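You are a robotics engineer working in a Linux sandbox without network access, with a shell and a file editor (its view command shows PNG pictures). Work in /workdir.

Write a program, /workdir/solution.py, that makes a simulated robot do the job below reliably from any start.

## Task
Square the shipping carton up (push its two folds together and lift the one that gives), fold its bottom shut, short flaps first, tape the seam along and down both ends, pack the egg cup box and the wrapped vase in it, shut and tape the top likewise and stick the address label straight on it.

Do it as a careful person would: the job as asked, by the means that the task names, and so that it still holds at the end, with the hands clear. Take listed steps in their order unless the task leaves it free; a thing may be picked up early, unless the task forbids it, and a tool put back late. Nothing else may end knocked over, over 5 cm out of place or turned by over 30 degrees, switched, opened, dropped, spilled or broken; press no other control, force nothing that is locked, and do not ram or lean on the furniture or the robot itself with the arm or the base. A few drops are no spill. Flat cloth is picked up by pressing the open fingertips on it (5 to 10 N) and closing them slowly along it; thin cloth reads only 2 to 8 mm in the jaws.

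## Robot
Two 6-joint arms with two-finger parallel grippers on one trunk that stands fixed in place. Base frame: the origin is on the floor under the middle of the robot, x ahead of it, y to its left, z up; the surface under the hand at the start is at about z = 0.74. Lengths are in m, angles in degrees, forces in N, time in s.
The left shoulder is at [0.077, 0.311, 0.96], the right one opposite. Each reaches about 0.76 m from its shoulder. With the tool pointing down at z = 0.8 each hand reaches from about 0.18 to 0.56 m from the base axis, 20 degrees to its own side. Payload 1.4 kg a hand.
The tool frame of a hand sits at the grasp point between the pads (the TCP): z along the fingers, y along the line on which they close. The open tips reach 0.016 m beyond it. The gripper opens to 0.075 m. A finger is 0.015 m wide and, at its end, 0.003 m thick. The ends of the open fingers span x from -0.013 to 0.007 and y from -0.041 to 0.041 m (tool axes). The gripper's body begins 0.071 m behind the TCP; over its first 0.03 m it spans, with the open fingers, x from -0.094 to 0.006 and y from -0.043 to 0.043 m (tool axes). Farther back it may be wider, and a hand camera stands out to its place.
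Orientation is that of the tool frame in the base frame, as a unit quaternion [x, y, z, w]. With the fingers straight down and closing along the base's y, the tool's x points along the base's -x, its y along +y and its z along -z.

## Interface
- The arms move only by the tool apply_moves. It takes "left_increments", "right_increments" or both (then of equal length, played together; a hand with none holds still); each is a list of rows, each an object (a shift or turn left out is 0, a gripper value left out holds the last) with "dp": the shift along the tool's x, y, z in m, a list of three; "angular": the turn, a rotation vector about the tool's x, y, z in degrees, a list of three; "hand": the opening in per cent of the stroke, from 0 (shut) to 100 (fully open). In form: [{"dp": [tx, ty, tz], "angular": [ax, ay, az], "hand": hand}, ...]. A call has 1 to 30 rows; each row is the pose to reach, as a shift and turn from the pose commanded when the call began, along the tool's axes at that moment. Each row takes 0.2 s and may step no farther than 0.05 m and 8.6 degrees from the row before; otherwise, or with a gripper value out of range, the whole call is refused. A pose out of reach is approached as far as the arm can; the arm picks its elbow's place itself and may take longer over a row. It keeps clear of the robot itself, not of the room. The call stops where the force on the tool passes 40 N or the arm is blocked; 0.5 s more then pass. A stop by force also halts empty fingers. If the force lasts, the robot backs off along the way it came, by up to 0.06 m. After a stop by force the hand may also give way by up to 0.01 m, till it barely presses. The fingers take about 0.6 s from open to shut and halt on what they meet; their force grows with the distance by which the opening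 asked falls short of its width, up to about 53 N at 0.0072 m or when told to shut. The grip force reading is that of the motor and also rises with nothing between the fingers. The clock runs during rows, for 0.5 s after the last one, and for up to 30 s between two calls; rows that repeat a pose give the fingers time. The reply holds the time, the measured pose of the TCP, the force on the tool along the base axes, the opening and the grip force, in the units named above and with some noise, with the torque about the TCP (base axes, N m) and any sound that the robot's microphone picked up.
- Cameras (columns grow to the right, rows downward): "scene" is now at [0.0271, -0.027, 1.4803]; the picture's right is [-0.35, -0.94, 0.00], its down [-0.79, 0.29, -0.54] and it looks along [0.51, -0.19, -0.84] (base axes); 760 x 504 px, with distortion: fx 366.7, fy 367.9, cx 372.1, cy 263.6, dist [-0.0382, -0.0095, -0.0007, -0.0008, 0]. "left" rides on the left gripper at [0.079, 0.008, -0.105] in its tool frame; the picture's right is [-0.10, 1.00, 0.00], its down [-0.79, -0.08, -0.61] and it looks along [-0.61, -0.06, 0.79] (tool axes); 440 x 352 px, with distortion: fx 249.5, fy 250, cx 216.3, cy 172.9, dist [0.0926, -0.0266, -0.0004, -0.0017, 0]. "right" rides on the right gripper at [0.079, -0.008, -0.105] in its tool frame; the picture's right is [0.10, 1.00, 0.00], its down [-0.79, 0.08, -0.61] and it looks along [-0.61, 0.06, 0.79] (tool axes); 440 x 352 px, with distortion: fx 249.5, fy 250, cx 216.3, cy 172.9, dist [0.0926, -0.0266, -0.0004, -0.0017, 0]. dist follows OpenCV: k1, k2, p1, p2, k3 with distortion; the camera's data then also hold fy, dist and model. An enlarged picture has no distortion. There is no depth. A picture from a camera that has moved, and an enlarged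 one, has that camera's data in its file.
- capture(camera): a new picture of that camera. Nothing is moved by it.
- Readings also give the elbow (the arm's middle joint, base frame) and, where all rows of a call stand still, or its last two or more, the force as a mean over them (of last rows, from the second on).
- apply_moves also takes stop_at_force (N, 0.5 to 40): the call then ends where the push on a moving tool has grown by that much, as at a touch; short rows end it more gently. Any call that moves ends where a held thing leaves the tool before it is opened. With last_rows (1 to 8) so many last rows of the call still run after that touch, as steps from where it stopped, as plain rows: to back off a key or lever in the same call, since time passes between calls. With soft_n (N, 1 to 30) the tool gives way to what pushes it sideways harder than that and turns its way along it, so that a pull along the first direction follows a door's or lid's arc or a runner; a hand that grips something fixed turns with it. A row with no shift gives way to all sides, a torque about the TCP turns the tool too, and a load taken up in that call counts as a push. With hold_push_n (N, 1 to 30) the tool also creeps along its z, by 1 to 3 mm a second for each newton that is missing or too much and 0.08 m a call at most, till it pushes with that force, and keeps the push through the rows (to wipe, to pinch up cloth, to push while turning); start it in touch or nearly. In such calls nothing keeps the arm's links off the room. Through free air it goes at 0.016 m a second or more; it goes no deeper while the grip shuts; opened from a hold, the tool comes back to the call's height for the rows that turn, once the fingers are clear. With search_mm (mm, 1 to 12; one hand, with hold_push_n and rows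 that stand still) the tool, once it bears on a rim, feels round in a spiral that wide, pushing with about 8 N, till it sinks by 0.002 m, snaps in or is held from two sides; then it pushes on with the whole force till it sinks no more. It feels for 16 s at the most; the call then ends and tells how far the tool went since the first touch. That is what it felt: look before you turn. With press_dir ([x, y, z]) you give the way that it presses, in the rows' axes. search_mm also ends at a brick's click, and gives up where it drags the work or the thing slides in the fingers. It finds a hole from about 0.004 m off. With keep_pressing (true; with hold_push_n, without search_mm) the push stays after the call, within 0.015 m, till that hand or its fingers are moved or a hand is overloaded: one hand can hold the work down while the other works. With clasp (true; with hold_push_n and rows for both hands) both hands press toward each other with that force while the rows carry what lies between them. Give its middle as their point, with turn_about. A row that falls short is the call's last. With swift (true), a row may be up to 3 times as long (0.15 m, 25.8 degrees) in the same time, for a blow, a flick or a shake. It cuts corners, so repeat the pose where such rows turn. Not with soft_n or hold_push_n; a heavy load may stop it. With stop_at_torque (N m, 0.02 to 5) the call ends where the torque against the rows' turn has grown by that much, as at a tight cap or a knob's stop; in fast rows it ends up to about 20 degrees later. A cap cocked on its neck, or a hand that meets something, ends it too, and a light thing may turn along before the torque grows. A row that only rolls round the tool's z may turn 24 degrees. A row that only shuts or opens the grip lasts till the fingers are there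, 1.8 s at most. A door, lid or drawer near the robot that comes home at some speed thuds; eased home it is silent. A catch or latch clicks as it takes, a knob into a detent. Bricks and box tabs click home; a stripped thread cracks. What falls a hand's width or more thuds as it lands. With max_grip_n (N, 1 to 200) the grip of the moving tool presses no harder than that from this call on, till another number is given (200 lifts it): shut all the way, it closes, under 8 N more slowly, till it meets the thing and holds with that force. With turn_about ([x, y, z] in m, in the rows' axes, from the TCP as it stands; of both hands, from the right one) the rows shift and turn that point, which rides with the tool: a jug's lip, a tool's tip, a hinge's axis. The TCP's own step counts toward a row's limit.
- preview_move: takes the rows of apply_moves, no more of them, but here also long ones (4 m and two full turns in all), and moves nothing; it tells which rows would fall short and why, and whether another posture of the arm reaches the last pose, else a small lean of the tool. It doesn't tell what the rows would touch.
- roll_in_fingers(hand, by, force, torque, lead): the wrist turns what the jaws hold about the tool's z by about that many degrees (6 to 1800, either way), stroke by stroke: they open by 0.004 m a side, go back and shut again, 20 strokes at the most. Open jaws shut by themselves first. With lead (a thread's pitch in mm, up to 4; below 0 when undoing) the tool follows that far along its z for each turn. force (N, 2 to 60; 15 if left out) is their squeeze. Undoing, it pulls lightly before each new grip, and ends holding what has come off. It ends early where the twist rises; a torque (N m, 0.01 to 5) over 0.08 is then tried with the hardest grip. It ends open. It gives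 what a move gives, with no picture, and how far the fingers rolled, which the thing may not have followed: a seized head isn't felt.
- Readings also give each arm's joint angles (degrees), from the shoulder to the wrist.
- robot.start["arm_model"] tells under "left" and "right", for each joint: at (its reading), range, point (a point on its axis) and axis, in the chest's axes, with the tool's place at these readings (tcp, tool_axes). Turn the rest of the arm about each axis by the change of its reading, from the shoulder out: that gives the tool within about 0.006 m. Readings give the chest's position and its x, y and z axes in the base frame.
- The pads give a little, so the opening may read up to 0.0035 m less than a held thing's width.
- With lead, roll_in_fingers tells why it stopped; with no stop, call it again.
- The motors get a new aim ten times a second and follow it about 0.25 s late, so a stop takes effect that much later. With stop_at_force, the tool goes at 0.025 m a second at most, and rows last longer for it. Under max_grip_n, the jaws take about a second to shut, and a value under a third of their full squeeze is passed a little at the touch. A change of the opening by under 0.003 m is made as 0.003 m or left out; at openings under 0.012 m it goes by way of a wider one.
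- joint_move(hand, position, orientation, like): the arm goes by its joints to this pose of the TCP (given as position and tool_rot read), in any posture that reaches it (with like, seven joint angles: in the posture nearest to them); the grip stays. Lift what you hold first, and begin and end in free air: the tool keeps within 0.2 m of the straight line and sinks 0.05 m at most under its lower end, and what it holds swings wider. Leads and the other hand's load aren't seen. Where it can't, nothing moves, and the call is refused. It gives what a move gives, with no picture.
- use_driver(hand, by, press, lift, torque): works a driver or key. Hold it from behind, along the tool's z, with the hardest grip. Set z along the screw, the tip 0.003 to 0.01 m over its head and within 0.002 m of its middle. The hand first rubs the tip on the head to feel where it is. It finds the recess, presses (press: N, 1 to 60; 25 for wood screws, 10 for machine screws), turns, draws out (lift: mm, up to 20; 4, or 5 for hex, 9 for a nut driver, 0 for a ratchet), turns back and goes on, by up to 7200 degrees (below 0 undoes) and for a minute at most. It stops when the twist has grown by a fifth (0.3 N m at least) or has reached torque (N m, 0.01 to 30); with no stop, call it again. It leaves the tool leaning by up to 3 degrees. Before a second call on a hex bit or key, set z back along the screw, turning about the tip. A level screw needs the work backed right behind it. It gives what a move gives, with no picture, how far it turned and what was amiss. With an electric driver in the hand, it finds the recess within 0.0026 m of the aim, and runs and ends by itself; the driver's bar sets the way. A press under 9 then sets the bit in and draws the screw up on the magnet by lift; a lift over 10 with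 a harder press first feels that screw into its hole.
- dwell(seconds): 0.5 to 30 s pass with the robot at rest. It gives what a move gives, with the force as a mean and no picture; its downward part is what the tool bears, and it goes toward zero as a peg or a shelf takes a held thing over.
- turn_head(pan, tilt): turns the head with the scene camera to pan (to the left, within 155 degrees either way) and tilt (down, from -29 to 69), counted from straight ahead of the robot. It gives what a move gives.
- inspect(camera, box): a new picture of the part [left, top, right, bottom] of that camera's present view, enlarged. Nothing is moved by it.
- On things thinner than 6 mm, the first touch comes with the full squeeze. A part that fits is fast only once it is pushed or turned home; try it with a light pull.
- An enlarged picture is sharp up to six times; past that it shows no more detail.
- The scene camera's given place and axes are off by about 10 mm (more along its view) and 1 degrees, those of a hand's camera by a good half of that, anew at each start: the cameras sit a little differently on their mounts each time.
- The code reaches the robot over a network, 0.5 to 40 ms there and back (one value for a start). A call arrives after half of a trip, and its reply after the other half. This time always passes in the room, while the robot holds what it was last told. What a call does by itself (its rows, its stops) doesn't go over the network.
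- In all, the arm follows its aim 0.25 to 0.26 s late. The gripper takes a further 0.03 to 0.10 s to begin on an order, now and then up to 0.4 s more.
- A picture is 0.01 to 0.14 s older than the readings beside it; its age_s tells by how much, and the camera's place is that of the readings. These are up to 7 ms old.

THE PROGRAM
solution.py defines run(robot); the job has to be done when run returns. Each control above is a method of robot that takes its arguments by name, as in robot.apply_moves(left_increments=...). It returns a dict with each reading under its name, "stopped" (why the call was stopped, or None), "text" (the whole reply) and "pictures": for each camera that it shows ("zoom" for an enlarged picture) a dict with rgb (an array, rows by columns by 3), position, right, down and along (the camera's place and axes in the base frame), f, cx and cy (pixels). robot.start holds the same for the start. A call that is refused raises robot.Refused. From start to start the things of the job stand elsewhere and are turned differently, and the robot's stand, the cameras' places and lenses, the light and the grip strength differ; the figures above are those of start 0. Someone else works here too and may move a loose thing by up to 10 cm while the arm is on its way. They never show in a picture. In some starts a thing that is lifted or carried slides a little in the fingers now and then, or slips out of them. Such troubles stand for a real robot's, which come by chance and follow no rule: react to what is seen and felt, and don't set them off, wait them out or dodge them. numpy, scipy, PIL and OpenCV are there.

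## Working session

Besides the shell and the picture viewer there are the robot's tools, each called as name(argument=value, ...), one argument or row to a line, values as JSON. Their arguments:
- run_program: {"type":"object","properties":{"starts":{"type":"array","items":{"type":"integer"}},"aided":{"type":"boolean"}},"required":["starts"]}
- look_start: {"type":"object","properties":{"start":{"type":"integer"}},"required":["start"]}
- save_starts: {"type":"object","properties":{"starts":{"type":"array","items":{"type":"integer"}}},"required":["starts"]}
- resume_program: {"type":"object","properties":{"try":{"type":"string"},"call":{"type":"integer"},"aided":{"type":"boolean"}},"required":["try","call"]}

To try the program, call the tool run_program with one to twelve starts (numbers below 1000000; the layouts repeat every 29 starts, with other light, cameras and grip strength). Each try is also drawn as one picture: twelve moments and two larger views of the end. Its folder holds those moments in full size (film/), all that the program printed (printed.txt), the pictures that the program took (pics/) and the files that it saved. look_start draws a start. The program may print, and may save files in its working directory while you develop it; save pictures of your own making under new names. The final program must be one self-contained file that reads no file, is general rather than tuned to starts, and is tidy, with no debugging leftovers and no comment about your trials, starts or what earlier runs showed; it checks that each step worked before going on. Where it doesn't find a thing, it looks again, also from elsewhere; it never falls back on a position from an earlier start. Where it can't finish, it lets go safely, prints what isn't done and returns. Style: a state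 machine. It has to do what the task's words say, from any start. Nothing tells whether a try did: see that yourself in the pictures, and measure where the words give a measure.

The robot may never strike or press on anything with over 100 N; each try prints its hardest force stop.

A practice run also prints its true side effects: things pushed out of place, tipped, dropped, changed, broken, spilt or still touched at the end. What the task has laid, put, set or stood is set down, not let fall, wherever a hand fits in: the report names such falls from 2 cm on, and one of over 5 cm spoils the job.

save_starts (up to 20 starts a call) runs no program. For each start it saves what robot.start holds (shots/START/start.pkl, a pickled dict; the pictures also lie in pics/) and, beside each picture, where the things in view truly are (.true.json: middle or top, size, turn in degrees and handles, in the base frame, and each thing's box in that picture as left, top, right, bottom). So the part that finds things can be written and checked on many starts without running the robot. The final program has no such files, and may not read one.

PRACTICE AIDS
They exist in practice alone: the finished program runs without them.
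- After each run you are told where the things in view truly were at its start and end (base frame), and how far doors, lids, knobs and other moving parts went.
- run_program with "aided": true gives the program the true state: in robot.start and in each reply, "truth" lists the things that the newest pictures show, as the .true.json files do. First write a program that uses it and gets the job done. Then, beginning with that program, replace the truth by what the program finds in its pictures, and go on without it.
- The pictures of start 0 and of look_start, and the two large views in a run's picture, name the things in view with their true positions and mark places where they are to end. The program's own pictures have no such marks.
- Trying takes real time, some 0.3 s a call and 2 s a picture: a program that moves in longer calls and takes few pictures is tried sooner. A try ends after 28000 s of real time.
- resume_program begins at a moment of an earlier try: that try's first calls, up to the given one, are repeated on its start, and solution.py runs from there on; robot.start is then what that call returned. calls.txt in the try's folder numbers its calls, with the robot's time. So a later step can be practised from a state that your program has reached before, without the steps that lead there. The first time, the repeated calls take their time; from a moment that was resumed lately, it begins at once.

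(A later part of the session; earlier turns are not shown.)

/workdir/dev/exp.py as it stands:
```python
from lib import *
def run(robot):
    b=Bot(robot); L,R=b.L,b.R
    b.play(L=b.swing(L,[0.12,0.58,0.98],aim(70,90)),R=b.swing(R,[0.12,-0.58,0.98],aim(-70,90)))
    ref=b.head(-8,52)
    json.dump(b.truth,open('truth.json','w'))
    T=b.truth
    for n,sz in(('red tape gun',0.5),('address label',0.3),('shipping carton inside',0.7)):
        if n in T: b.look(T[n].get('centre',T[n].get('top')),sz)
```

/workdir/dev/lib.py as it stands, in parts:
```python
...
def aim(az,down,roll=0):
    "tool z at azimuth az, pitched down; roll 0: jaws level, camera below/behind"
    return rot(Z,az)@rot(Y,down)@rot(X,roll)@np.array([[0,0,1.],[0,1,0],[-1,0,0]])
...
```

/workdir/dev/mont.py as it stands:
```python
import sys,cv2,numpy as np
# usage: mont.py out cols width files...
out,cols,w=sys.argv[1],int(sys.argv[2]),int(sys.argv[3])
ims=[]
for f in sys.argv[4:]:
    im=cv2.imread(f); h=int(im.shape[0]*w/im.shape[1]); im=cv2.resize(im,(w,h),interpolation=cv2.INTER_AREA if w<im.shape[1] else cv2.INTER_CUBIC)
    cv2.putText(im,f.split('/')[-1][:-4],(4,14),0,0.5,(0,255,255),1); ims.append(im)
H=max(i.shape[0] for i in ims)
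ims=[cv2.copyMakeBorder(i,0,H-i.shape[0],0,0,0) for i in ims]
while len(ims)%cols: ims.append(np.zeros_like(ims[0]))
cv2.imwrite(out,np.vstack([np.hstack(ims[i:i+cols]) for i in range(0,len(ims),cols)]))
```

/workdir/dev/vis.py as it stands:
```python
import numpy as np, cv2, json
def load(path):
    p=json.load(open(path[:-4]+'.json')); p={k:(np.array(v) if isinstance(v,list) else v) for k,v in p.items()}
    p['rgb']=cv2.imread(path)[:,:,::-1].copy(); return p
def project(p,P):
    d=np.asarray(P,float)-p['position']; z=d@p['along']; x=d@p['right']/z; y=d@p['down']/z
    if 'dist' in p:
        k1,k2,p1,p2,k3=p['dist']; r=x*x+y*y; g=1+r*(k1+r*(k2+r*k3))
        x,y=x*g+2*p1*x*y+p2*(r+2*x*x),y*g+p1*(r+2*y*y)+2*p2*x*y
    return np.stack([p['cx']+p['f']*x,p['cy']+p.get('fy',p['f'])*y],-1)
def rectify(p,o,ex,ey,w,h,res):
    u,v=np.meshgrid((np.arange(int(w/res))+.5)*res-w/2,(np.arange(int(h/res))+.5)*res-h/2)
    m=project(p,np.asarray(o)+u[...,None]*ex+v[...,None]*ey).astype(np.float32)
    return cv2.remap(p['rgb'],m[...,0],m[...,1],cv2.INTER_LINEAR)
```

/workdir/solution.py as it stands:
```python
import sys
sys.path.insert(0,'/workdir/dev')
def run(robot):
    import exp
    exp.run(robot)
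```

run_program(
  starts=[1,2,3,4,8,11,14,18,19,22,23,26],
  aided=true,
)

```text
start 1: the program ran to its end; ended at 5 s after 5 calls; force stops 0; side effects: none; picture: runs/006_start1/film.png
truly, at the start (base frame, m): egg cup box middle [0.329, 0.2, 0.763], turned 35.0 degrees; shipping carton inside top [0.465, 0.061, 0.813], turned -89.0 degrees; wrapped vase middle [0.553, 0.219, 0.762], turned -168.0 degrees; address label middle [0.431, -0.307, 0.815], turned -94.0 degrees; shipping carton back bottom flap middle [0.426, -0.08, 0.751], turned to 0.0 degrees (shut 90.0, open 0.0); shipping carton left bottom flap middle [0.427, 0.091, 0.748], turned to 0.0 degrees (shut 90.0, open 0.0); shipping carton front bottom flap middle [0.423, 0.06, 0.742], turned to 0.0 degrees (shut 90.0, open 0.0); shipping carton back wall middle [0.514, -0.078, 0.751], turned to 178.0 degrees (shut 90.0, open 0.0); shipping carton left wall middle [0.512, 0.092, 0.748], turned to 2.0 degrees (shut 90.0, open 0.0); label feeder middle [0.457, -0.309, 0.777], turned -94.0 degrees; shipping carton back top flap middle [0.603, -0.077, 0.751], turned to 0.0 degrees (shut 90.0, open 0.0); shipping carton front top flap middle [0.601, 0.063, 0.742], turned to 0.0 degrees (shut 90.0, open 0.0); shipping carton left top flap middle [0.597, 0.093, 0.748], turned to 0.0 degrees (shut 90.0, open 0.0)
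truly, at the end (base frame, m): shipping carton middle [0.512, 0.062, 0.742], turned -89.0 degrees; egg cup box middle [0.329, 0.2, 0.763], turned 35.0 degrees; shipping carton inside top [0.465, 0.061, 0.813], turned -89.0 degrees; wrapped vase middle [0.553, 0.219, 0.762], turned -168.0 degrees; address label middle [0.431, -0.307, 0.815], turned -94.0 degrees
truly, parts that move: shipping carton back bottom flap turns from 90 (shut) to 0 (open) degrees: 0 at the start, 0 to 0 on the way, 0 at the end; shipping carton left bottom flap turns from 90 (shut) to 0 (open) degrees: 0 at the start, 0 to 0 on the way, 0 at the end; shipping carton front bottom flap turns from 90 (shut) to 0 (open) degrees: 0 at the start, 0 to 0 on the way, 0 at the end; shipping carton back wall turns from 90 (shut) to 0 (open) degrees: 178 at the start, 178 to 178 on the way, 178 at the end; shipping carton left wall turns from 90 (shut) to 0 (open) degrees: 2 at the start, 2 to 2 on the way, 2 at the end; shipping carton back top flap turns from 90 (shut) to 0 (open) degrees: 0 at the start, 0 to 0 on the way, 0 at the end; shipping carton front top flap turns from 90 (shut) to 0 (open) degrees: 0 at the start, 0 to 0 on the way, 0 at the end; shipping carton left top flap turns from 90 (shut) to 0 (open) degrees: 0 at the start, 0 to 0 on the way, 0 at the end

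start 2: the program ran to its end; ended at 5 s after 5 calls; force stops 0; side effects: none; picture: runs/006_start2/film.png
truly, at the start (base frame, m): egg cup box middle [0.456, 0.312, 0.763], turned -47.0 degrees; shipping carton inside top [0.473, 0.071, 0.813], turned -92.0 degrees; wrapped vase middle [0.638, 0.286, 0.762], turned -44.0 degrees; address label middle [0.46, -0.285, 0.815], turned -66.0 degrees; shipping carton back bottom flap middle [0.426, -0.067, 0.751], turned to 0.0 degrees (shut 90.0, open 0.0); shipping carton right bottom flap middle [0.429, -0.097, 0.744], turned to -0.0 degrees (shut 90.0, open 0.0); shipping carton front bottom flap middle [0.431, 0.073, 0.742], turned to 0.0 degrees (shut 90.0, open 0.0); shipping carton left bottom flap middle [0.436, 0.103, 0.748], turned to 0.0 degrees (shut 90.0, open 0.0); shipping carton back wall middle [0.515, -0.07, 0.751], turned to 178.0 degrees (shut 90.0, open 0.0); label feeder middle [0.484, -0.274, 0.777], turned -66.0 degrees; shipping carton left wall middle [0.521, 0.1, 0.748], turned to 2.0 degrees (shut 90.0, open 0.0); shipping carton back top flap middle [0.604, -0.073, 0.751], turned to 0.0 degrees (shut 90.0, open 0.0); shipping carton front top flap middle [0.609, 0.067, 0.742], turned to 0.0 degrees (shut 90.0, open 0.0); shipping carton left top flap middle [0.606, 0.097, 0.748], turned to 0.0 degrees (shut 90.0, open 0.0)
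truly, at the end (base frame, m): shipping carton middle [0.52, 0.07, 0.742], turned -92.0 degrees; egg cup box middle [0.456, 0.312, 0.763], turned -47.0 degrees; shipping carton inside top [0.473, 0.071, 0.813], turned -92.0 degrees; wrapped vase middle [0.638, 0.286, 0.762], turned -44.0 degrees; address label middle [0.46, -0.285, 0.815], turned -66.0 degrees
truly, parts that move: shipping carton back bottom flap turns from 90 (shut) to 0 (open) degrees: 0 at the start, 0 to 0 on the way, 0 at the end; shipping carton right bottom flap turns from 90 (shut) to 0 (open) degrees: -0 at the start, -0 to -0 on the way, -0 at the end; shipping carton front bottom flap turns from 90 (shut) to 0 (open) degrees: 0 at the start, 0 to 0 on the way, 0 at the end; shipping carton left bottom flap turns from 90 (shut) to 0 (open) degrees: 0 at the start, 0 to 0 on the way, 0 at the end; shipping carton back wall turns from 90 (shut) to 0 (open) degrees: 178 at the start, 178 to 178 on the way, 178 at the end; shipping carton left wall turns from 90 (shut) to 0 (open) degrees: 2 at the start, 2 to 2 on the way, 2 at the end; shipping carton back top flap turns from 90 (shut) to 0 (open) degrees: 0 at the start, 0 to 0 on the way, 0 at the end; shipping carton front top flap turns from 90 (shut) to 0 (open) degrees: 0 at the start, 0 to 0 on the way, 0 at the end

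start 3: the program ran to its end; ended at 5 s after 5 calls; force stops 0; side effects: none; picture: runs/006_start3/film.png
truly, at the start (base frame, m): shipping carton middle [0.376, 0.11, 0.742], turned -62.0 degrees; egg cup box middle [0.61, 0.068, 0.763], turned -48.0 degrees; shipping carton inside top [0.334, 0.088, 0.813], turned -62.0 degrees; wrapped vase middle [0.526, 0.314, 0.762], turned -8.0 degrees; address label middle [0.452, -0.252, 0.815], turned -94.0 degrees; shipping carton back bottom flap middle [0.363, -0.055, 0.751], turned to 0.0 degrees (shut 90.0, open 0.0); shipping carton left wall middle [0.362, 0.137, 0.748], turned to 2.0 degrees (shut 90.0, open 0.0); shipping carton left top flap middle [0.437, 0.176, 0.748], turned to 0.0 degrees (shut 90.0, open 0.0); shipping carton front bottom flap middle [0.298, 0.069, 0.742], turned to 0.0 degrees (shut 90.0, open 0.0); shipping carton left bottom flap middle [0.287, 0.098, 0.748], turned to 0.0 degrees (shut 90.0, open 0.0); shipping carton front top flap middle [0.455, 0.152, 0.742], turned to 0.0 degrees (shut 90.0, open 0.0); shipping carton back wall middle [0.441, -0.014, 0.751], turned to 178.0 degrees (shut 90.0, open 0.0); label feeder middle [0.478, -0.253, 0.777], turned -94.0 degrees; shipping carton back top flap middle [0.52, 0.028, 0.751], turned to 0.0 degrees (shut 90.0, open 0.0)
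truly, at the end (base frame, m): shipping carton middle [0.376, 0.11, 0.742], turned -62.0 degrees; egg cup box middle [0.61, 0.068, 0.763], turned -48.0 degrees; shipping carton inside top [0.334, 0.088, 0.813], turned -62.0 degrees; wrapped vase middle [0.526, 0.314, 0.762], turned -8.0 degrees; address label middle [0.452, -0.252, 0.815], turned -94.0 degrees
truly, parts that move: shipping carton back bottom flap turns from 90 (shut) to 0 (open) degrees: 0 at the start, 0 to 0 on the way, 0 at the end; shipping carton left wall turns from 90 (shut) to 0 (open) degrees: 2 at the start, 2 to 2 on the way, 2 at the end; shipping carton left top flap turns from 90 (shut) to 0 (open) degrees: 0 at the start, 0 to 0 on the way, 0 at the end; shipping carton front bottom flap turns from 90 (shut) to 0 (open) degrees: 0 at the start, 0 to 0 on the way, 0 at the end; shipping carton left bottom flap turns from 90 (shut) to 0 (open) degrees: 0 at the start, 0 to 0 on the way, 0 at the end; shipping carton front top flap turns from 90 (shut) to 0 (open) degrees: 0 at the start, 0 to 0 on the way, 0 at the end; shipping carton back wall turns from 90 (shut) to 0 (open) degrees: 178 at the start, 178 to 178 on the way, 178 at the end; shipping carton back top flap turns from 90 (shut) to 0 (open) degrees: 0 at the start, 0 to 0 on the way, 0 at the end

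start 4: the program ran to its end; ended at 5 s after 6 calls; force stops 0; side effects: none; picture: runs/006_start4/film.png
truly, at the start (base frame, m): shipping carton middle [0.488, 0.048, 0.742], turned -115.0 degrees; egg cup box middle [0.269, 0.146, 0.763], turned 38.0 degrees; shipping carton inside top [0.445, 0.068, 0.813], turned -115.0 degrees; wrapped vase middle [0.483, 0.301, 0.762], turned -72.0 degrees; address label middle [0.348, -0.254, 0.815], turned -122.0 degrees; shipping carton back bottom flap middle [0.348, -0.041, 0.751], turned to 0.0 degrees (shut 90.0, open 0.0); shipping carton back wall middle [0.429, -0.079, 0.751], turned to 178.0 degrees (shut 90.0, open 0.0); label feeder middle [0.37, -0.268, 0.777], turned -122.0 degrees; shipping carton left bottom flap middle [0.423, 0.111, 0.748], turned to 0.0 degrees (shut 90.0, open 0.0); shipping carton front bottom flap middle [0.407, 0.086, 0.742], turned to 0.0 degrees (shut 90.0, open 0.0); shipping carton back top flap middle [0.51, -0.116, 0.751], turned to 0.0 degrees (shut 90.0, open 0.0); shipping carton left wall middle [0.5, 0.076, 0.748], turned to 2.0 degrees (shut 90.0, open 0.0); shipping carton front top flap middle [0.568, 0.011, 0.742], turned to 0.0 degrees (shut 90.0, open 0.0); shipping carton left top flap middle [0.577, 0.04, 0.748], turned to 0.0 degrees (shut 90.0, open 0.0); red tape gun middle [0.694, -0.299, 0.769], turned 97.0 degrees
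truly, at the end (base frame, m): shipping carton middle [0.488, 0.048, 0.742], turned -115.0 degrees; egg cup box middle [0.269, 0.146, 0.763], turned 38.0 degrees; shipping carton inside top [0.445, 0.068, 0.813], turned -115.0 degrees; wrapped vase middle [0.483, 0.301, 0.762], turned -72.0 degrees; address label middle [0.348, -0.254, 0.815], turned -122.0 degrees; label feeder middle [0.37, -0.268, 0.777], turned -122.0 degrees
truly, parts that move: shipping carton back bottom flap turns from 90 (shut) to 0 (open) degrees: 0 at the start, 0 to 0 on the way, 0 at the end; shipping carton back wall turns from 90 (shut) to 0 (open) degrees: 178 at the start, 178 to 178 on the way, 178 at the end; shipping carton left bottom flap turns from 90 (shut) to 0 (open) degrees: 0 at the start, 0 to 0 on the way, 0 at the end; shipping carton front bottom flap turns from 90 (shut) to 0 (open) degrees: 0 at the start, 0 to 0 on the way, 0 at the end; shipping carton back top flap turns from 90 (shut) to 0 (open) degrees: 0 at the start, 0 to 0 on the way, 0 at the end; shipping carton left wall turns from 90 (shut) to 0 (open) degrees: 2 at the start, 2 to 2 on the way, 2 at the end; shipping carton front top flap turns from 90 (shut) to 0 (open) degrees: 0 at the start, 0 to 0 on the way, 0 at the end; shipping carton left top flap turns from 90 (shut) to 0 (open) degrees: 0 at the start, 0 to 0 on the way, 0 at the end

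start 8: the program ran to its end; ended at 5 s after 5 calls; force stops 0; side effects: none; picture: runs/006_start8/film.png
truly, at the start (base frame, m): shipping carton middle [0.502, 0.053, 0.742], turned -82.0 degrees; egg cup box middle [0.553, 0.253, 0.763], turned 0.0 degrees; shipping carton inside top [0.455, 0.047, 0.813], turned -82.0 degrees; wrapped vase middle [0.701, 0.062, 0.762], turned 71.0 degrees; address label middle [0.514, -0.329, 0.815], turned -97.0 degrees; shipping carton left bottom flap middle [0.414, 0.072, 0.748], turned to 0.0 degrees (shut 90.0, open 0.0); shipping carton front bottom flap middle [0.414, 0.042, 0.742], turned to 0.0 degrees (shut 90.0, open 0.0); shipping carton left wall middle [0.498, 0.083, 0.748], turned to 2.0 degrees (shut 90.0, open 0.0); shipping carton back bottom flap middle [0.432, -0.097, 0.751], turned to 0.0 degrees (shut 90.0, open 0.0); shipping carton right bottom flap middle [0.44, -0.126, 0.744], turned to -0.0 degrees (shut 90.0, open 0.0); shipping carton left top flap middle [0.582, 0.094, 0.748], turned to 0.0 degrees (shut 90.0, open 0.0); shipping carton front top flap middle [0.59, 0.065, 0.742], turned to 0.0 degrees (shut 90.0, open 0.0); shipping carton back wall middle [0.52, -0.086, 0.751], turned to 178.0 degrees (shut 90.0, open 0.0); shipping carton back top flap middle [0.608, -0.074, 0.751], turned to 0.0 degrees (shut 90.0, open 0.0); label feeder middle [0.54, -0.333, 0.777], turned -97.0 degrees
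truly, at the end (base frame, m): shipping carton middle [0.502, 0.053, 0.742], turned -82.0 degrees; egg cup box middle [0.553, 0.253, 0.763], turned 0.0 degrees; shipping carton inside top [0.455, 0.047, 0.813], turned -82.0 degrees; wrapped vase middle [0.701, 0.062, 0.762], turned 71.0 degrees; address label middle [0.514, -0.329, 0.815], turned -97.0 degrees
truly, parts that move: shipping carton left bottom flap turns from 90 (shut) to 0 (open) degrees: 0 at the start, 0 to 0 on the way, 0 at the end; shipping carton front bottom flap turns from 90 (shut) to 0 (open) degrees: 0 at the start, 0 to 0 on the way, 0 at the end; shipping carton left wall turns from 90 (shut) to 0 (open) degrees: 2 at the start, 2 to 2 on the way, 2 at the end; shipping carton back bottom flap turns from 90 (shut) to 0 (open) degrees: 0 at the start, 0 to 0 on the way, 0 at the end; shipping carton right bottom flap turns from 90 (shut) to 0 (open) degrees: -0 at the start, -0 to -0 on the way, -0 at the end; shipping carton left top flap turns from 90 (shut) to 0 (open) degrees: 0 at the start, 0 to 0 on the way, 0 at the end; shipping carton front top flap turns from 90 (shut) to 0 (open) degrees: 0 at the start, 0 to 0 on the way, 0 at the end; shipping carton back wall turns from 90 (shut) to 0 (open) degrees: 178 at the start, 178 to 178 on the way, 178 at the end

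start 11: the program ran to its end; ended at 5 s after 5 calls; force stops 0; side effects: none; picture: runs/006_start11/film.png
truly, at the start (base frame, m): shipping carton middle [0.301, 0.059, 0.742], turned -13.0 degrees; egg cup box middle [0.359, 0.269, 0.763], turned 95.0 degrees; shipping carton inside top [0.29, 0.013, 0.813], turned -13.0 degrees; wrapped vase middle [0.599, 0.219, 0.762], turned -48.0 degrees; address label middle [0.368, -0.273, 0.815], turned -110.0 degrees; shipping carton left bottom flap middle [0.252, -0.016, 0.748], turned to 0.0 degrees (shut 90.0, open 0.0); shipping carton front bottom flap middle [0.28, -0.027, 0.742], turned to 0.0 degrees (shut 90.0, open 0.0); shipping carton left wall middle [0.271, 0.066, 0.748], turned to 2.0 degrees (shut 90.0, open 0.0); shipping carton back bottom flap middle [0.416, -0.059, 0.751], turned to 0.0 degrees (shut 90.0, open 0.0); shipping carton left top flap middle [0.291, 0.149, 0.748], turned to 0.0 degrees (shut 90.0, open 0.0); shipping carton back wall middle [0.437, 0.027, 0.751], turned to 178.0 degrees (shut 90.0, open 0.0); shipping carton front top flap middle [0.321, 0.146, 0.742], turned to 0.0 degrees (shut 90.0, open 0.0); shipping carton back top flap middle [0.457, 0.113, 0.751], turned to 0.0 degrees (shut 90.0, open 0.0); label feeder middle [0.393, -0.282, 0.777], turned -110.0 degrees
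truly, at the end (base frame, m): shipping carton middle [0.301, 0.059, 0.742], turned -13.0 degrees; egg cup box middle [0.359, 0.269, 0.763], turned 95.0 degrees; shipping carton inside top [0.29, 0.013, 0.813], turned -13.0 degrees; wrapped vase middle [0.599, 0.219, 0.762], turned -48.0 degrees; address label middle [0.368, -0.273, 0.815], turned -110.0 degrees
truly, parts that move: shipping carton left bottom flap turns from 90 (shut) to 0 (open) degrees: 0 at the start, 0 to 0 on the way, 0 at the end; shipping carton front bottom flap turns from 90 (shut) to 0 (open) degrees: 0 at the start, 0 to 0 on the way, 0 at the end; shipping carton left wall turns from 90 (shut) to 0 (open) degrees: 2 at the start, 2 to 2 on the way, 2 at the end; shipping carton back bottom flap turns from 90 (shut) to 0 (open) degrees: 0 at the start, 0 to 0 on the way, 0 at the end; shipping carton left top flap turns from 90 (shut) to 0 (open) degrees: 0 at the start, 0 to 0 on the way, 0 at the end; shipping carton back wall turns from 90 (shut) to 0 (open) degrees: 178 at the start, 178 to 178 on the way, 178 at the end; shipping carton front top flap turns from 90 (shut) to 0 (open) degrees: 0 at the start, 0 to 0 on the way, 0 at the end; shipping carton back top flap turns from 90 (shut) to 0 (open) degrees: 0 at the start, 0 to 0 on the way, 0 at the end

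start 14: the program ran to its end; ended at 5 s after 5 calls; force stops 0; side effects: none; picture: runs/006_start14/film.png
truly, at the start (base frame, m): egg cup box middle [0.427, 0.344, 0.763], turned -148.0 degrees; shipping carton inside top [0.408, 0.143, 0.813], turned -129.0 degrees; wrapped vase middle [0.58, 0.31, 0.762], turned -15.0 degrees; address label middle [0.432, -0.286, 0.815], turned -58.0 degrees; shipping carton right wall middle [0.337, -0.019, 0.744], turned to 2.0 degrees (shut 90.0, open 0.0); shipping carton back wall middle [0.356, 0.005, 0.751], turned to 178.0 degrees (shut 90.0, open 0.0); shipping carton right bottom flap middle [0.271, 0.035, 0.744], turned to -0.0 degrees (shut 90.0, open 0.0); shipping carton back bottom flap middle [0.287, 0.061, 0.751], turned to 0.0 degrees (shut 90.0, open 0.0); shipping carton left bottom flap middle [0.398, 0.19, 0.748], turned to 0.0 degrees (shut 90.0, open 0.0); shipping carton front bottom flap middle [0.376, 0.169, 0.742], turned to 0.0 degrees (shut 90.0, open 0.0); shipping carton back top flap middle [0.425, -0.052, 0.751], turned to 0.0 degrees (shut 90.0, open 0.0); shipping carton left wall middle [0.464, 0.136, 0.748], turned to 2.0 degrees (shut 90.0, open 0.0); shipping carton front top flap middle [0.513, 0.057, 0.742], turned to 0.0 degrees (shut 90.0, open 0.0); label feeder middle [0.455, -0.273, 0.777], turned -58.0 degrees; shipping carton left top flap middle [0.529, 0.082, 0.748], turned to 0.0 degrees (shut 90.0, open 0.0)
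truly, at the end (base frame, m): egg cup box middle [0.427, 0.344, 0.763], turned -148.0 degrees; shipping carton inside top [0.408, 0.143, 0.813], turned -129.0 degrees; wrapped vase middle [0.58, 0.31, 0.762], turned -15.0 degrees; address label middle [0.432, -0.286, 0.815], turned -58.0 degrees
truly, parts that move: shipping carton right wall turns from 90 (shut) to 0 (open) degrees: 2 at the start, 2 to 2 on the way, 2 at the end; shipping carton back wall turns from 90 (shut) to 0 (open) degrees: 178 at the start, 178 to 178 on the way, 178 at the end; shipping carton right bottom flap turns from 90 (shut) to 0 (open) degrees: -0 at the start, -0 to -0 on the way, -0 at the end; shipping carton back bottom flap turns from 90 (shut) to 0 (open) degrees: 0 at the start, 0 to 0 on the way, 0 at the end; shipping carton left bottom flap turns from 90 (shut) to 0 (open) degrees: 0 at the start, 0 to 0 on the way, 0 at the end; shipping carton front bottom flap turns from 90 (shut) to 0 (open) degrees: 0 at the start, 0 to 0 on the way, 0 at the end; shipping carton back top flap turns from 90 (shut) to 0 (open) degrees: 0 at the start, 0 to 0 on the way, 0 at the end; shipping carton left wall turns from 90 (shut) to 0 (open) degrees: 2 at the start, 2 to 2 on the way, 2 at the end

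start 18: the program ran to its end; ended at 5 s after 5 calls; force stops 0; side effects: none; picture: runs/006_start18/film.png
truly, at the start (base frame, m): egg cup box middle [0.458, 0.146, 0.763], turned -177.0 degrees; shipping carton inside top [0.424, 0.025, 0.813], turned 176.0 degrees; wrapped vase middle [0.613, 0.173, 0.762], turned 83.0 degrees; address label middle [0.385, -0.326, 0.815], turned -94.0 degrees; shipping carton back top flap middle [0.275, -0.101, 0.751], turned to 0.0 degrees (shut 90.0, open 0.0); shipping carton back wall middle [0.281, -0.013, 0.751], turned to 178.0 degrees (shut 90.0, open 0.0); shipping carton front top flap middle [0.414, -0.111, 0.742], turned to 0.0 degrees (shut 90.0, open 0.0); shipping carton left top flap middle [0.445, -0.109, 0.748], turned to 0.0 degrees (shut 90.0, open 0.0); shipping carton left wall middle [0.45, -0.024, 0.748], turned to 2.0 degrees (shut 90.0, open 0.0); label feeder middle [0.411, -0.327, 0.777], turned -94.0 degrees; shipping carton back bottom flap middle [0.287, 0.076, 0.751], turned to 0.0 degrees (shut 90.0, open 0.0); shipping carton right bottom flap middle [0.257, 0.074, 0.744], turned to -0.0 degrees (shut 90.0, open 0.0); shipping carton front bottom flap middle [0.426, 0.066, 0.742], turned to 0.0 degrees (shut 90.0, open 0.0); shipping carton left bottom flap middle [0.456, 0.06, 0.748], turned to 0.0 degrees (shut 90.0, open 0.0)
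truly, at the end (base frame, m): egg cup box middle [0.458, 0.146, 0.763], turned -177.0 degrees; shipping carton inside top [0.424, 0.025, 0.813], turned 176.0 degrees; wrapped vase middle [0.613, 0.173, 0.762], turned 83.0 degrees; address label middle [0.385, -0.326, 0.815], turned -94.0 degrees; label feeder middle [0.411, -0.327, 0.777], turned -94.0 degrees
truly, parts that move: shipping carton back top flap turns from 90 (shut) to 0 (open) degrees: 0 at the start, 0 to 0 on the way, 0 at the end; shipping carton back wall turns from 90 (shut) to 0 (open) degrees: 178 at the start, 178 to 178 on the way, 178 at the end; shipping carton front top flap turns from 90 (shut) to 0 (open) degrees: 0 at the start, 0 to 0 on the way, 0 at the end; shipping carton left top flap turns from 90 (shut) to 0 (open) degrees: 0 at the start, 0 to 0 on the way, 0 at the end; shipping carton left wall turns from 90 (shut) to 0 (open) degrees: 2 at the start, 2 to 2 on the way, 2 at the end; shipping carton back bottom flap turns from 90 (shut) to 0 (open) degrees: 0 at the start, 0 to 0 on the way, 0 at the end; shipping carton right bottom flap turns from 90 (shut) to 0 (open) degrees: -0 at the start, -0 to -0 on the way, -0 at the end; shipping carton front bottom flap turns from 90 (shut) to 0 (open) degrees: 0 at the start, 0 to 0 on the way, 0 at the end

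start 19: the program ran to its end; ended at 5 s after 6 calls; force stops 0; side effects: none; picture: runs/006_start19/film.png
truly, at the start (base frame, m): egg cup box middle [0.414, 0.185, 0.763], turned 115.0 degrees; shipping carton inside top [0.434, -0.008, 0.813], turned -148.0 degrees; wrapped vase middle [0.616, 0.216, 0.762], turned 57.0 degrees; address label middle [0.371, -0.36, 0.815], turned -108.0 degrees; shipping carton back top flap middle [0.387, -0.197, 0.751], turned to 0.0 degrees (shut 90.0, open 0.0); shipping carton back wall middle [0.34, -0.121, 0.751], turned to 178.0 degrees (shut 90.0, open 0.0); shipping carton back bottom flap middle [0.293, -0.046, 0.751], turned to 0.0 degrees (shut 90.0, open 0.0); label feeder middle [0.396, -0.368, 0.777], turned -108.0 degrees; shipping carton front top flap middle [0.506, -0.123, 0.742], turned to 0.0 degrees (shut 90.0, open 0.0); shipping carton left top flap middle [0.529, -0.104, 0.748], turned to 0.0 degrees (shut 90.0, open 0.0); shipping carton left wall middle [0.485, -0.032, 0.748], turned to 2.0 degrees (shut 90.0, open 0.0); shipping carton front bottom flap middle [0.412, 0.028, 0.742], turned to 0.0 degrees (shut 90.0, open 0.0); shipping carton left bottom flap middle [0.44, 0.04, 0.748], turned to 0.0 degrees (shut 90.0, open 0.0); red tape gun middle [0.654, -0.436, 0.769], turned 73.0 degrees
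truly, at the end (base frame, m): egg cup box middle [0.414, 0.185, 0.763], turned 115.0 degrees; shipping carton inside top [0.434, -0.008, 0.813], turned -148.0 degrees; wrapped vase middle [0.616, 0.216, 0.762], turned 57.0 degrees; address label middle [0.371, -0.36, 0.815], turned -108.0 degrees; label feeder middle [0.396, -0.368, 0.777], turned -108.0 degrees
truly, parts that move: shipping carton back top flap turns from 90 (shut) to 0 (open) degrees: 0 at the start, 0 to 0 on the way, 0 at the end; shipping carton back wall turns from 90 (shut) to 0 (open) degrees: 178 at the start, 178 to 178 on the way, 178 at the end; shipping carton back bottom flap turns from 90 (shut) to 0 (open) degrees: 0 at the start, 0 to 0 on the way, 0 at the end; shipping carton front top flap turns from 90 (shut) to 0 (open) degrees: 0 at the start, 0 to 0 on the way, 0 at the end; shipping carton left top flap turns from 90 (shut) to 0 (open) degrees: 0 at the start, 0 to 0 on the way, 0 at the end; shipping carton left wall turns from 90 (shut) to 0 (open) degrees: 2 at the start, 2 to 2 on the way, 2 at the end; shipping carton front bottom flap turns from 90 (shut) to 0 (open) degrees: 0 at the start, 0 to 0 on the way, 0 at the end; shipping carton left bottom flap turns from 90 (shut) to 0 (open) degrees: 0 at the start, 0 to 0 on the way, 0 at the end

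start 22: the program ran to its end; ended at 4 s after 5 calls; force stops 0; side effects: none; picture: runs/006_start22/film.png
truly, at the start (base frame, m): shipping carton middle [0.437, -0.061, 0.742], turned 23.0 degrees; egg cup box middle [0.514, 0.186, 0.763], turned -20.0 degrees; shipping carton inside top [0.456, -0.105, 0.813], turned 23.0 degrees; wrapped vase middle [0.637, 0.316, 0.762], turned -45.0 degrees; address label middle [0.481, -0.292, 0.815], turned -92.0 degrees; shipping carton left wall middle [0.41, -0.073, 0.748], turned to 2.0 degrees (shut 90.0, open 0.0); shipping carton left bottom flap middle [0.443, -0.151, 0.748], turned to 0.0 degrees (shut 90.0, open 0.0); shipping carton left top flap middle [0.377, 0.006, 0.748], turned to 0.0 degrees (shut 90.0, open 0.0); shipping carton front bottom flap middle [0.472, -0.143, 0.742], turned to 0.0 degrees (shut 90.0, open 0.0); shipping carton front top flap middle [0.403, 0.021, 0.742], turned to 0.0 degrees (shut 90.0, open 0.0); label feeder middle [0.507, -0.293, 0.777], turned -92.0 degrees; shipping carton back top flap middle [0.532, 0.075, 0.751], turned to 0.0 degrees (shut 90.0, open 0.0); shipping carton back wall middle [0.567, -0.007, 0.751], turned to 178.0 degrees (shut 90.0, open 0.0); shipping carton back bottom flap middle [0.601, -0.089, 0.751], turned to 0.0 degrees (shut 90.0, open 0.0)
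truly, at the end (base frame, m): shipping carton middle [0.437, -0.061, 0.742], turned 23.0 degrees; egg cup box middle [0.514, 0.186, 0.763], turned -20.0 degrees; shipping carton inside top [0.456, -0.105, 0.813], turned 23.0 degrees; wrapped vase middle [0.637, 0.316, 0.762], turned -45.0 degrees; address label middle [0.481, -0.292, 0.815], turned -92.0 degrees
truly, parts that move: shipping carton left wall turns from 90 (shut) to 0 (open) degrees: 2 at the start, 2 to 2 on the way, 2 at the end; shipping carton left bottom flap turns from 90 (shut) to 0 (open) degrees: 0 at the start, 0 to 0 on the way, 0 at the end; shipping carton left top flap turns from 90 (shut) to 0 (open) degrees: 0 at the start, 0 to 0 on the way, 0 at the end; shipping carton front bottom flap turns from 90 (shut) to 0 (open) degrees: 0 at the start, 0 to 0 on the way, 0 at the end; shipping carton front top flap turns from 90 (shut) to 0 (open) degrees: 0 at the start, 0 to 0 on the way, 0 at the end; shipping carton back top flap turns from 90 (shut) to 0 (open) degrees: 0 at the start, 0 to 0 on the way, 0 at the end; shipping carton back wall turns from 90 (shut) to 0 (open) degrees: 178 at the start, 178 to 178 on the way, 178 at the end; shipping carton back bottom flap turns from 90 (shut) to 0 (open) degrees: 0 at the start, 0 to 0 on the way, 0 at the end

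start 23: the program ran to its end; ended at 6 s after 5 calls; force stops 0; side effects: none; picture: runs/006_start23/film.png
truly, at the start (base frame, m): egg cup box middle [0.703, 0.181, 0.763], turned -89.0 degrees; shipping carton inside top [0.401, 0.167, 0.813], turned -94.0 degrees; wrapped vase middle [0.356, 0.326, 0.762], turned 170.0 degrees; address label middle [0.498, -0.212, 0.815], turned -84.0 degrees; shipping carton back bottom flap middle [0.35, 0.03, 0.751], turned to 0.0 degrees (shut 90.0, open 0.0); shipping carton back wall middle [0.439, 0.024, 0.751], turned to 178.0 degrees (shut 90.0, open 0.0); shipping carton left bottom flap middle [0.365, 0.199, 0.748], turned to 0.0 degrees (shut 90.0, open 0.0); shipping carton front bottom flap middle [0.359, 0.17, 0.742], turned to 0.0 degrees (shut 90.0, open 0.0); shipping carton left wall middle [0.45, 0.194, 0.748], turned to 2.0 degrees (shut 90.0, open 0.0); shipping carton back top flap middle [0.527, 0.018, 0.751], turned to 0.0 degrees (shut 90.0, open 0.0); shipping carton left top flap middle [0.534, 0.188, 0.748], turned to 0.0 degrees (shut 90.0, open 0.0); shipping carton front top flap middle [0.536, 0.158, 0.742], turned to 0.0 degrees (shut 90.0, open 0.0); label feeder middle [0.523, -0.209, 0.777], turned -84.0 degrees
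truly, at the end (base frame, m): shipping carton middle [0.448, 0.164, 0.742], turned -94.0 degrees; egg cup box middle [0.703, 0.181, 0.763], turned -89.0 degrees; shipping carton inside top [0.401, 0.167, 0.813], turned -94.0 degrees; wrapped vase middle [0.356, 0.326, 0.762], turned 170.0 degrees; address label middle [0.498, -0.212, 0.815], turned -84.0 degrees
truly, parts that move: shipping carton back bottom flap turns from 90 (shut) to 0 (open) degrees: 0 at the start, 0 to 0 on the way, 0 at the end; shipping carton back wall turns from 90 (shut) to 0 (open) degrees: 178 at the start, 178 to 178 on the way, 178 at the end; shipping carton left bottom flap turns from 90 (shut) to 0 (open) degrees: 0 at the start, 0 to 0 on the way, 0 at the end; shipping carton front bottom flap turns from 90 (shut) to 0 (open) degrees: 0 at the start, 0 to 0 on the way, 0 at the end; shipping carton left wall turns from 90 (shut) to 0 (open) degrees: 2 at the start, 2 to 2 on the way, 2 at the end; shipping carton back top flap turns from 90 (shut) to 0 (open) degrees: 0 at the start, 0 to 0 on the way, 0 at the end; shipping carton left top flap turns from 90 (shut) to 0 (open) degrees: 0 at the start, 0 to 0 on the way, 0 at the end; shipping carton front top flap turns from 90 (shut) to 0 (open) degrees: 0 at the start, 0 to 0 on the way, 0 at the end

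start 26: the program ran to its end; ended at 5 s after 5 calls; force stops 0; side effects: none; picture: runs/006_start26/film.png
truly, at the start (base frame, m): shipping carton middle [0.5, 0.148, 0.742], turned -67.0 degrees; egg cup box middle [0.506, 0.341, 0.763], turned 75.0 degrees; shipping carton inside top [0.457, 0.13, 0.813], turned -67.0 degrees; wrapped vase middle [0.688, 0.342, 0.762], turned -55.0 degrees; address label middle [0.489, -0.226, 0.815], turned -92.0 degrees; shipping carton left bottom flap middle [0.41, 0.143, 0.748], turned to 0.0 degrees (shut 90.0, open 0.0); shipping carton left wall middle [0.489, 0.176, 0.748], turned to 2.0 degrees (shut 90.0, open 0.0); shipping carton front bottom flap middle [0.419, 0.113, 0.742], turned to 0.0 degrees (shut 90.0, open 0.0); shipping carton back bottom flap middle [0.473, -0.016, 0.751], turned to 0.0 degrees (shut 90.0, open 0.0); shipping carton left top flap middle [0.567, 0.209, 0.748], turned to 0.0 degrees (shut 90.0, open 0.0); shipping carton right bottom flap middle [0.488, -0.042, 0.744], turned to -0.0 degrees (shut 90.0, open 0.0); shipping carton front top flap middle [0.582, 0.182, 0.742], turned to 0.0 degrees (shut 90.0, open 0.0); label feeder middle [0.515, -0.227, 0.777], turned -92.0 degrees; shipping carton back wall middle [0.555, 0.019, 0.751], turned to 178.0 degrees (shut 90.0, open 0.0); shipping carton back top flap middle [0.637, 0.054, 0.751], turned to 0.0 degrees (shut 90.0, open 0.0)
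truly, at the end (base frame, m): shipping carton middle [0.5, 0.148, 0.742], turned -67.0 degrees; egg cup box middle [0.506, 0.341, 0.763], turned 75.0 degrees; shipping carton inside top [0.457, 0.13, 0.813], turned -67.0 degrees; wrapped vase middle [0.688, 0.342, 0.762], turned -55.0 degrees; address label middle [0.489, -0.226, 0.815], turned -92.0 degrees
truly, parts that move: shipping carton left bottom flap turns from 90 (shut) to 0 (open) degrees: 0 at the start, 0 to 0 on the way, 0 at the end; shipping carton left wall turns from 90 (shut) to 0 (open) degrees: 2 at the start, 2 to 2 on the way, 2 at the end; shipping carton front bottom flap turns from 90 (shut) to 0 (open) degrees: 0 at the start, 0 to 0 on the way, 0 at the end; shipping carton back bottom flap turns from 90 (shut) to 0 (open) degrees: 0 at the start, 0 to 0 on the way, 0 at the end; shipping carton left top flap turns from 90 (shut) to 0 (open) degrees: 0 at the start, 0 to 0 on the way, 0 at the end; shipping carton right bottom flap turns from 90 (shut) to 0 (open) degrees: -0 at the start, -0 to -0 on the way, -0 at the end; shipping carton front top flap turns from 90 (shut) to 0 (open) degrees: 0 at the start, 0 to 0 on the way, 0 at the end; shipping carton back wall turns from 90 (shut) to 0 (open) degrees: 178 at the start, 178 to 178 on the way, 178 at the end
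```

```bash
cd /workdir
python3 - <<'EOF'
import sys,glob; sys.path.insert(0,'/workdir/dev')
from lib import *; from vis import *
out=[]
for s in [1,2,3,4,8,11,14,18,19,22,23,26]:
    p=load(f'runs/006_start{s}/pics/003_scene.png')
    im=rectify(p,[0.5,-0.05,0.765],-Y,-X,1.3,0.9,0.003).copy()
    for sg in(1,-1):
        c=(int((-0.05-0.3*sg+0.65)/0.003),int((0.95-0.06)/0.003))
        for r in (0.5,0.7): cv2.circle(im,c,int(r/0.003),(0,255,255),1)
    cv2.putText(im,str(s),(5,25),0,1,(255,255,0),2); out.append(im)
cv2.imwrite('tmp/c.png',np.vstack([np.hstack(out[i:i+4]) for i in(0,4,8)])[:,:,::-1])
EOF
```

```text
Traceback (most recent call last):
  File "<stdin>", line 5, in <module>
  File "/workdir/dev/vis.py", line 3, in load
    p=json.load(open(path[:-4]+'.json')); p={k:(np.array(v) if isinstance(v,list) else v) for k,v in p.items()}
                ~~~~^^^^^^^^^^^^^^^^^^^
FileNotFoundError: [Errno 2] No such file or directory: 'runs/006_start1/pics/003_scene.json'
```

View /workdir/tmp/c.png

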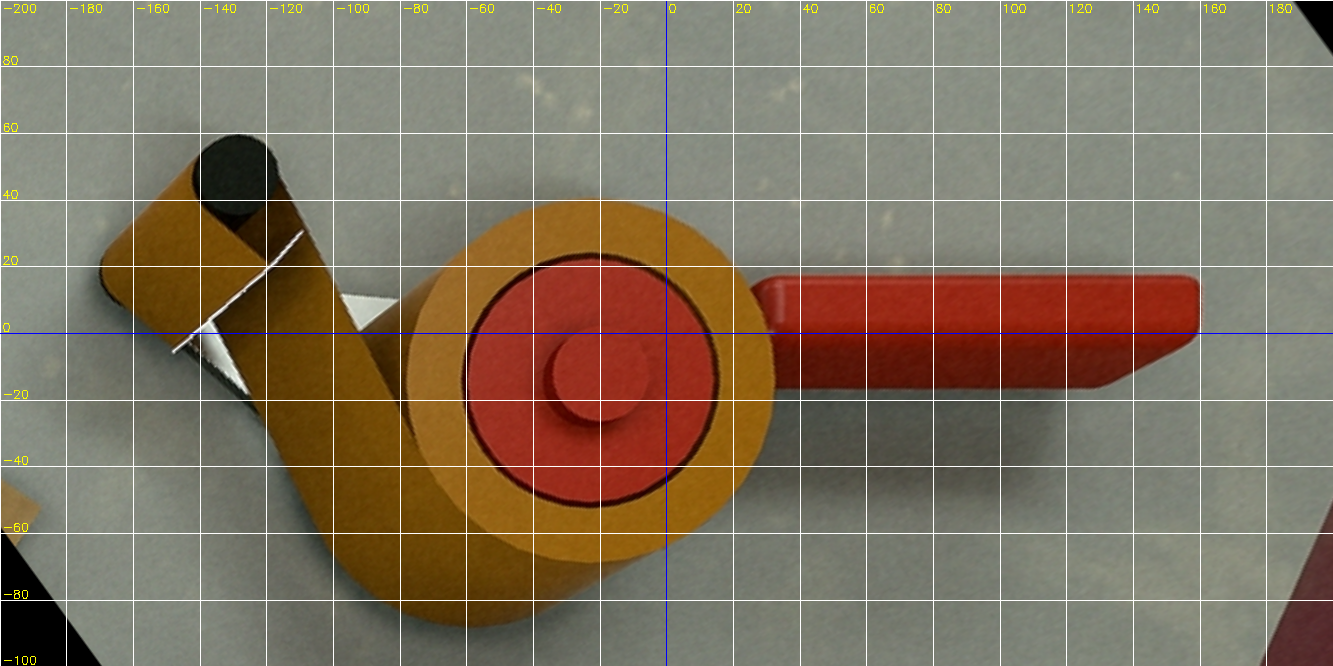

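```bash
cd /workdir; rm tmp/c.png; ls runs/006_start1/pics runs/006_start1; cat runs/006_start1/calls.txt runs/006_start1/printed.txt; python3 - <<'EOF'
import sys,glob; sys.path.insert(0,'/workdir/dev')
from lib import *; from vis import *
out=[]
for s in [1,2,3,4,8,11,14,18,19,22,23,26]:
    p=load(sorted(glob.glob(f'runs/006_start{s}/pics/*_scene.png'))[-1])
    im=rectify(p,[0.5,-0.05,0.765],-Y,-X,1.3,0.9,0.003).copy()
    for sg in(1,-1):
        c=(int((-0.05-0.3*sg+0.65)/0.003),int((0.95-0.06)/0.003))
        for r in (0.5,0.7): cv2.circle(im,c,int(r/0.003),(0,255,255),1)
    cv2.putText(im,str(s),(5,25),0,1,(255,255,0),2); out.append(im)
cv2.imwrite('tmp/c.png',np.vstack([np.hstack(out[i:i+4]) for i in(0,4,8)])[:,:,::-1])
EOF
```

```text
runs/006_start1:
calls.txt
film
film.png
pics
printed.txt
solution.py
truth.json

runs/006_start1/pics:
000_left.json
000_left.png
000_right.json
000_right.png
000_scene.json
000_scene.png
004_scene.json
004_scene.png
005_zoom.json
005_zoom.png
006_zoom.json
006_zoom.png
1 4.1 s apply_moves
2 5.2 s turn_head
3 5.2 s capture
4 5.3 s inspect
5 5.3 s inspect
```

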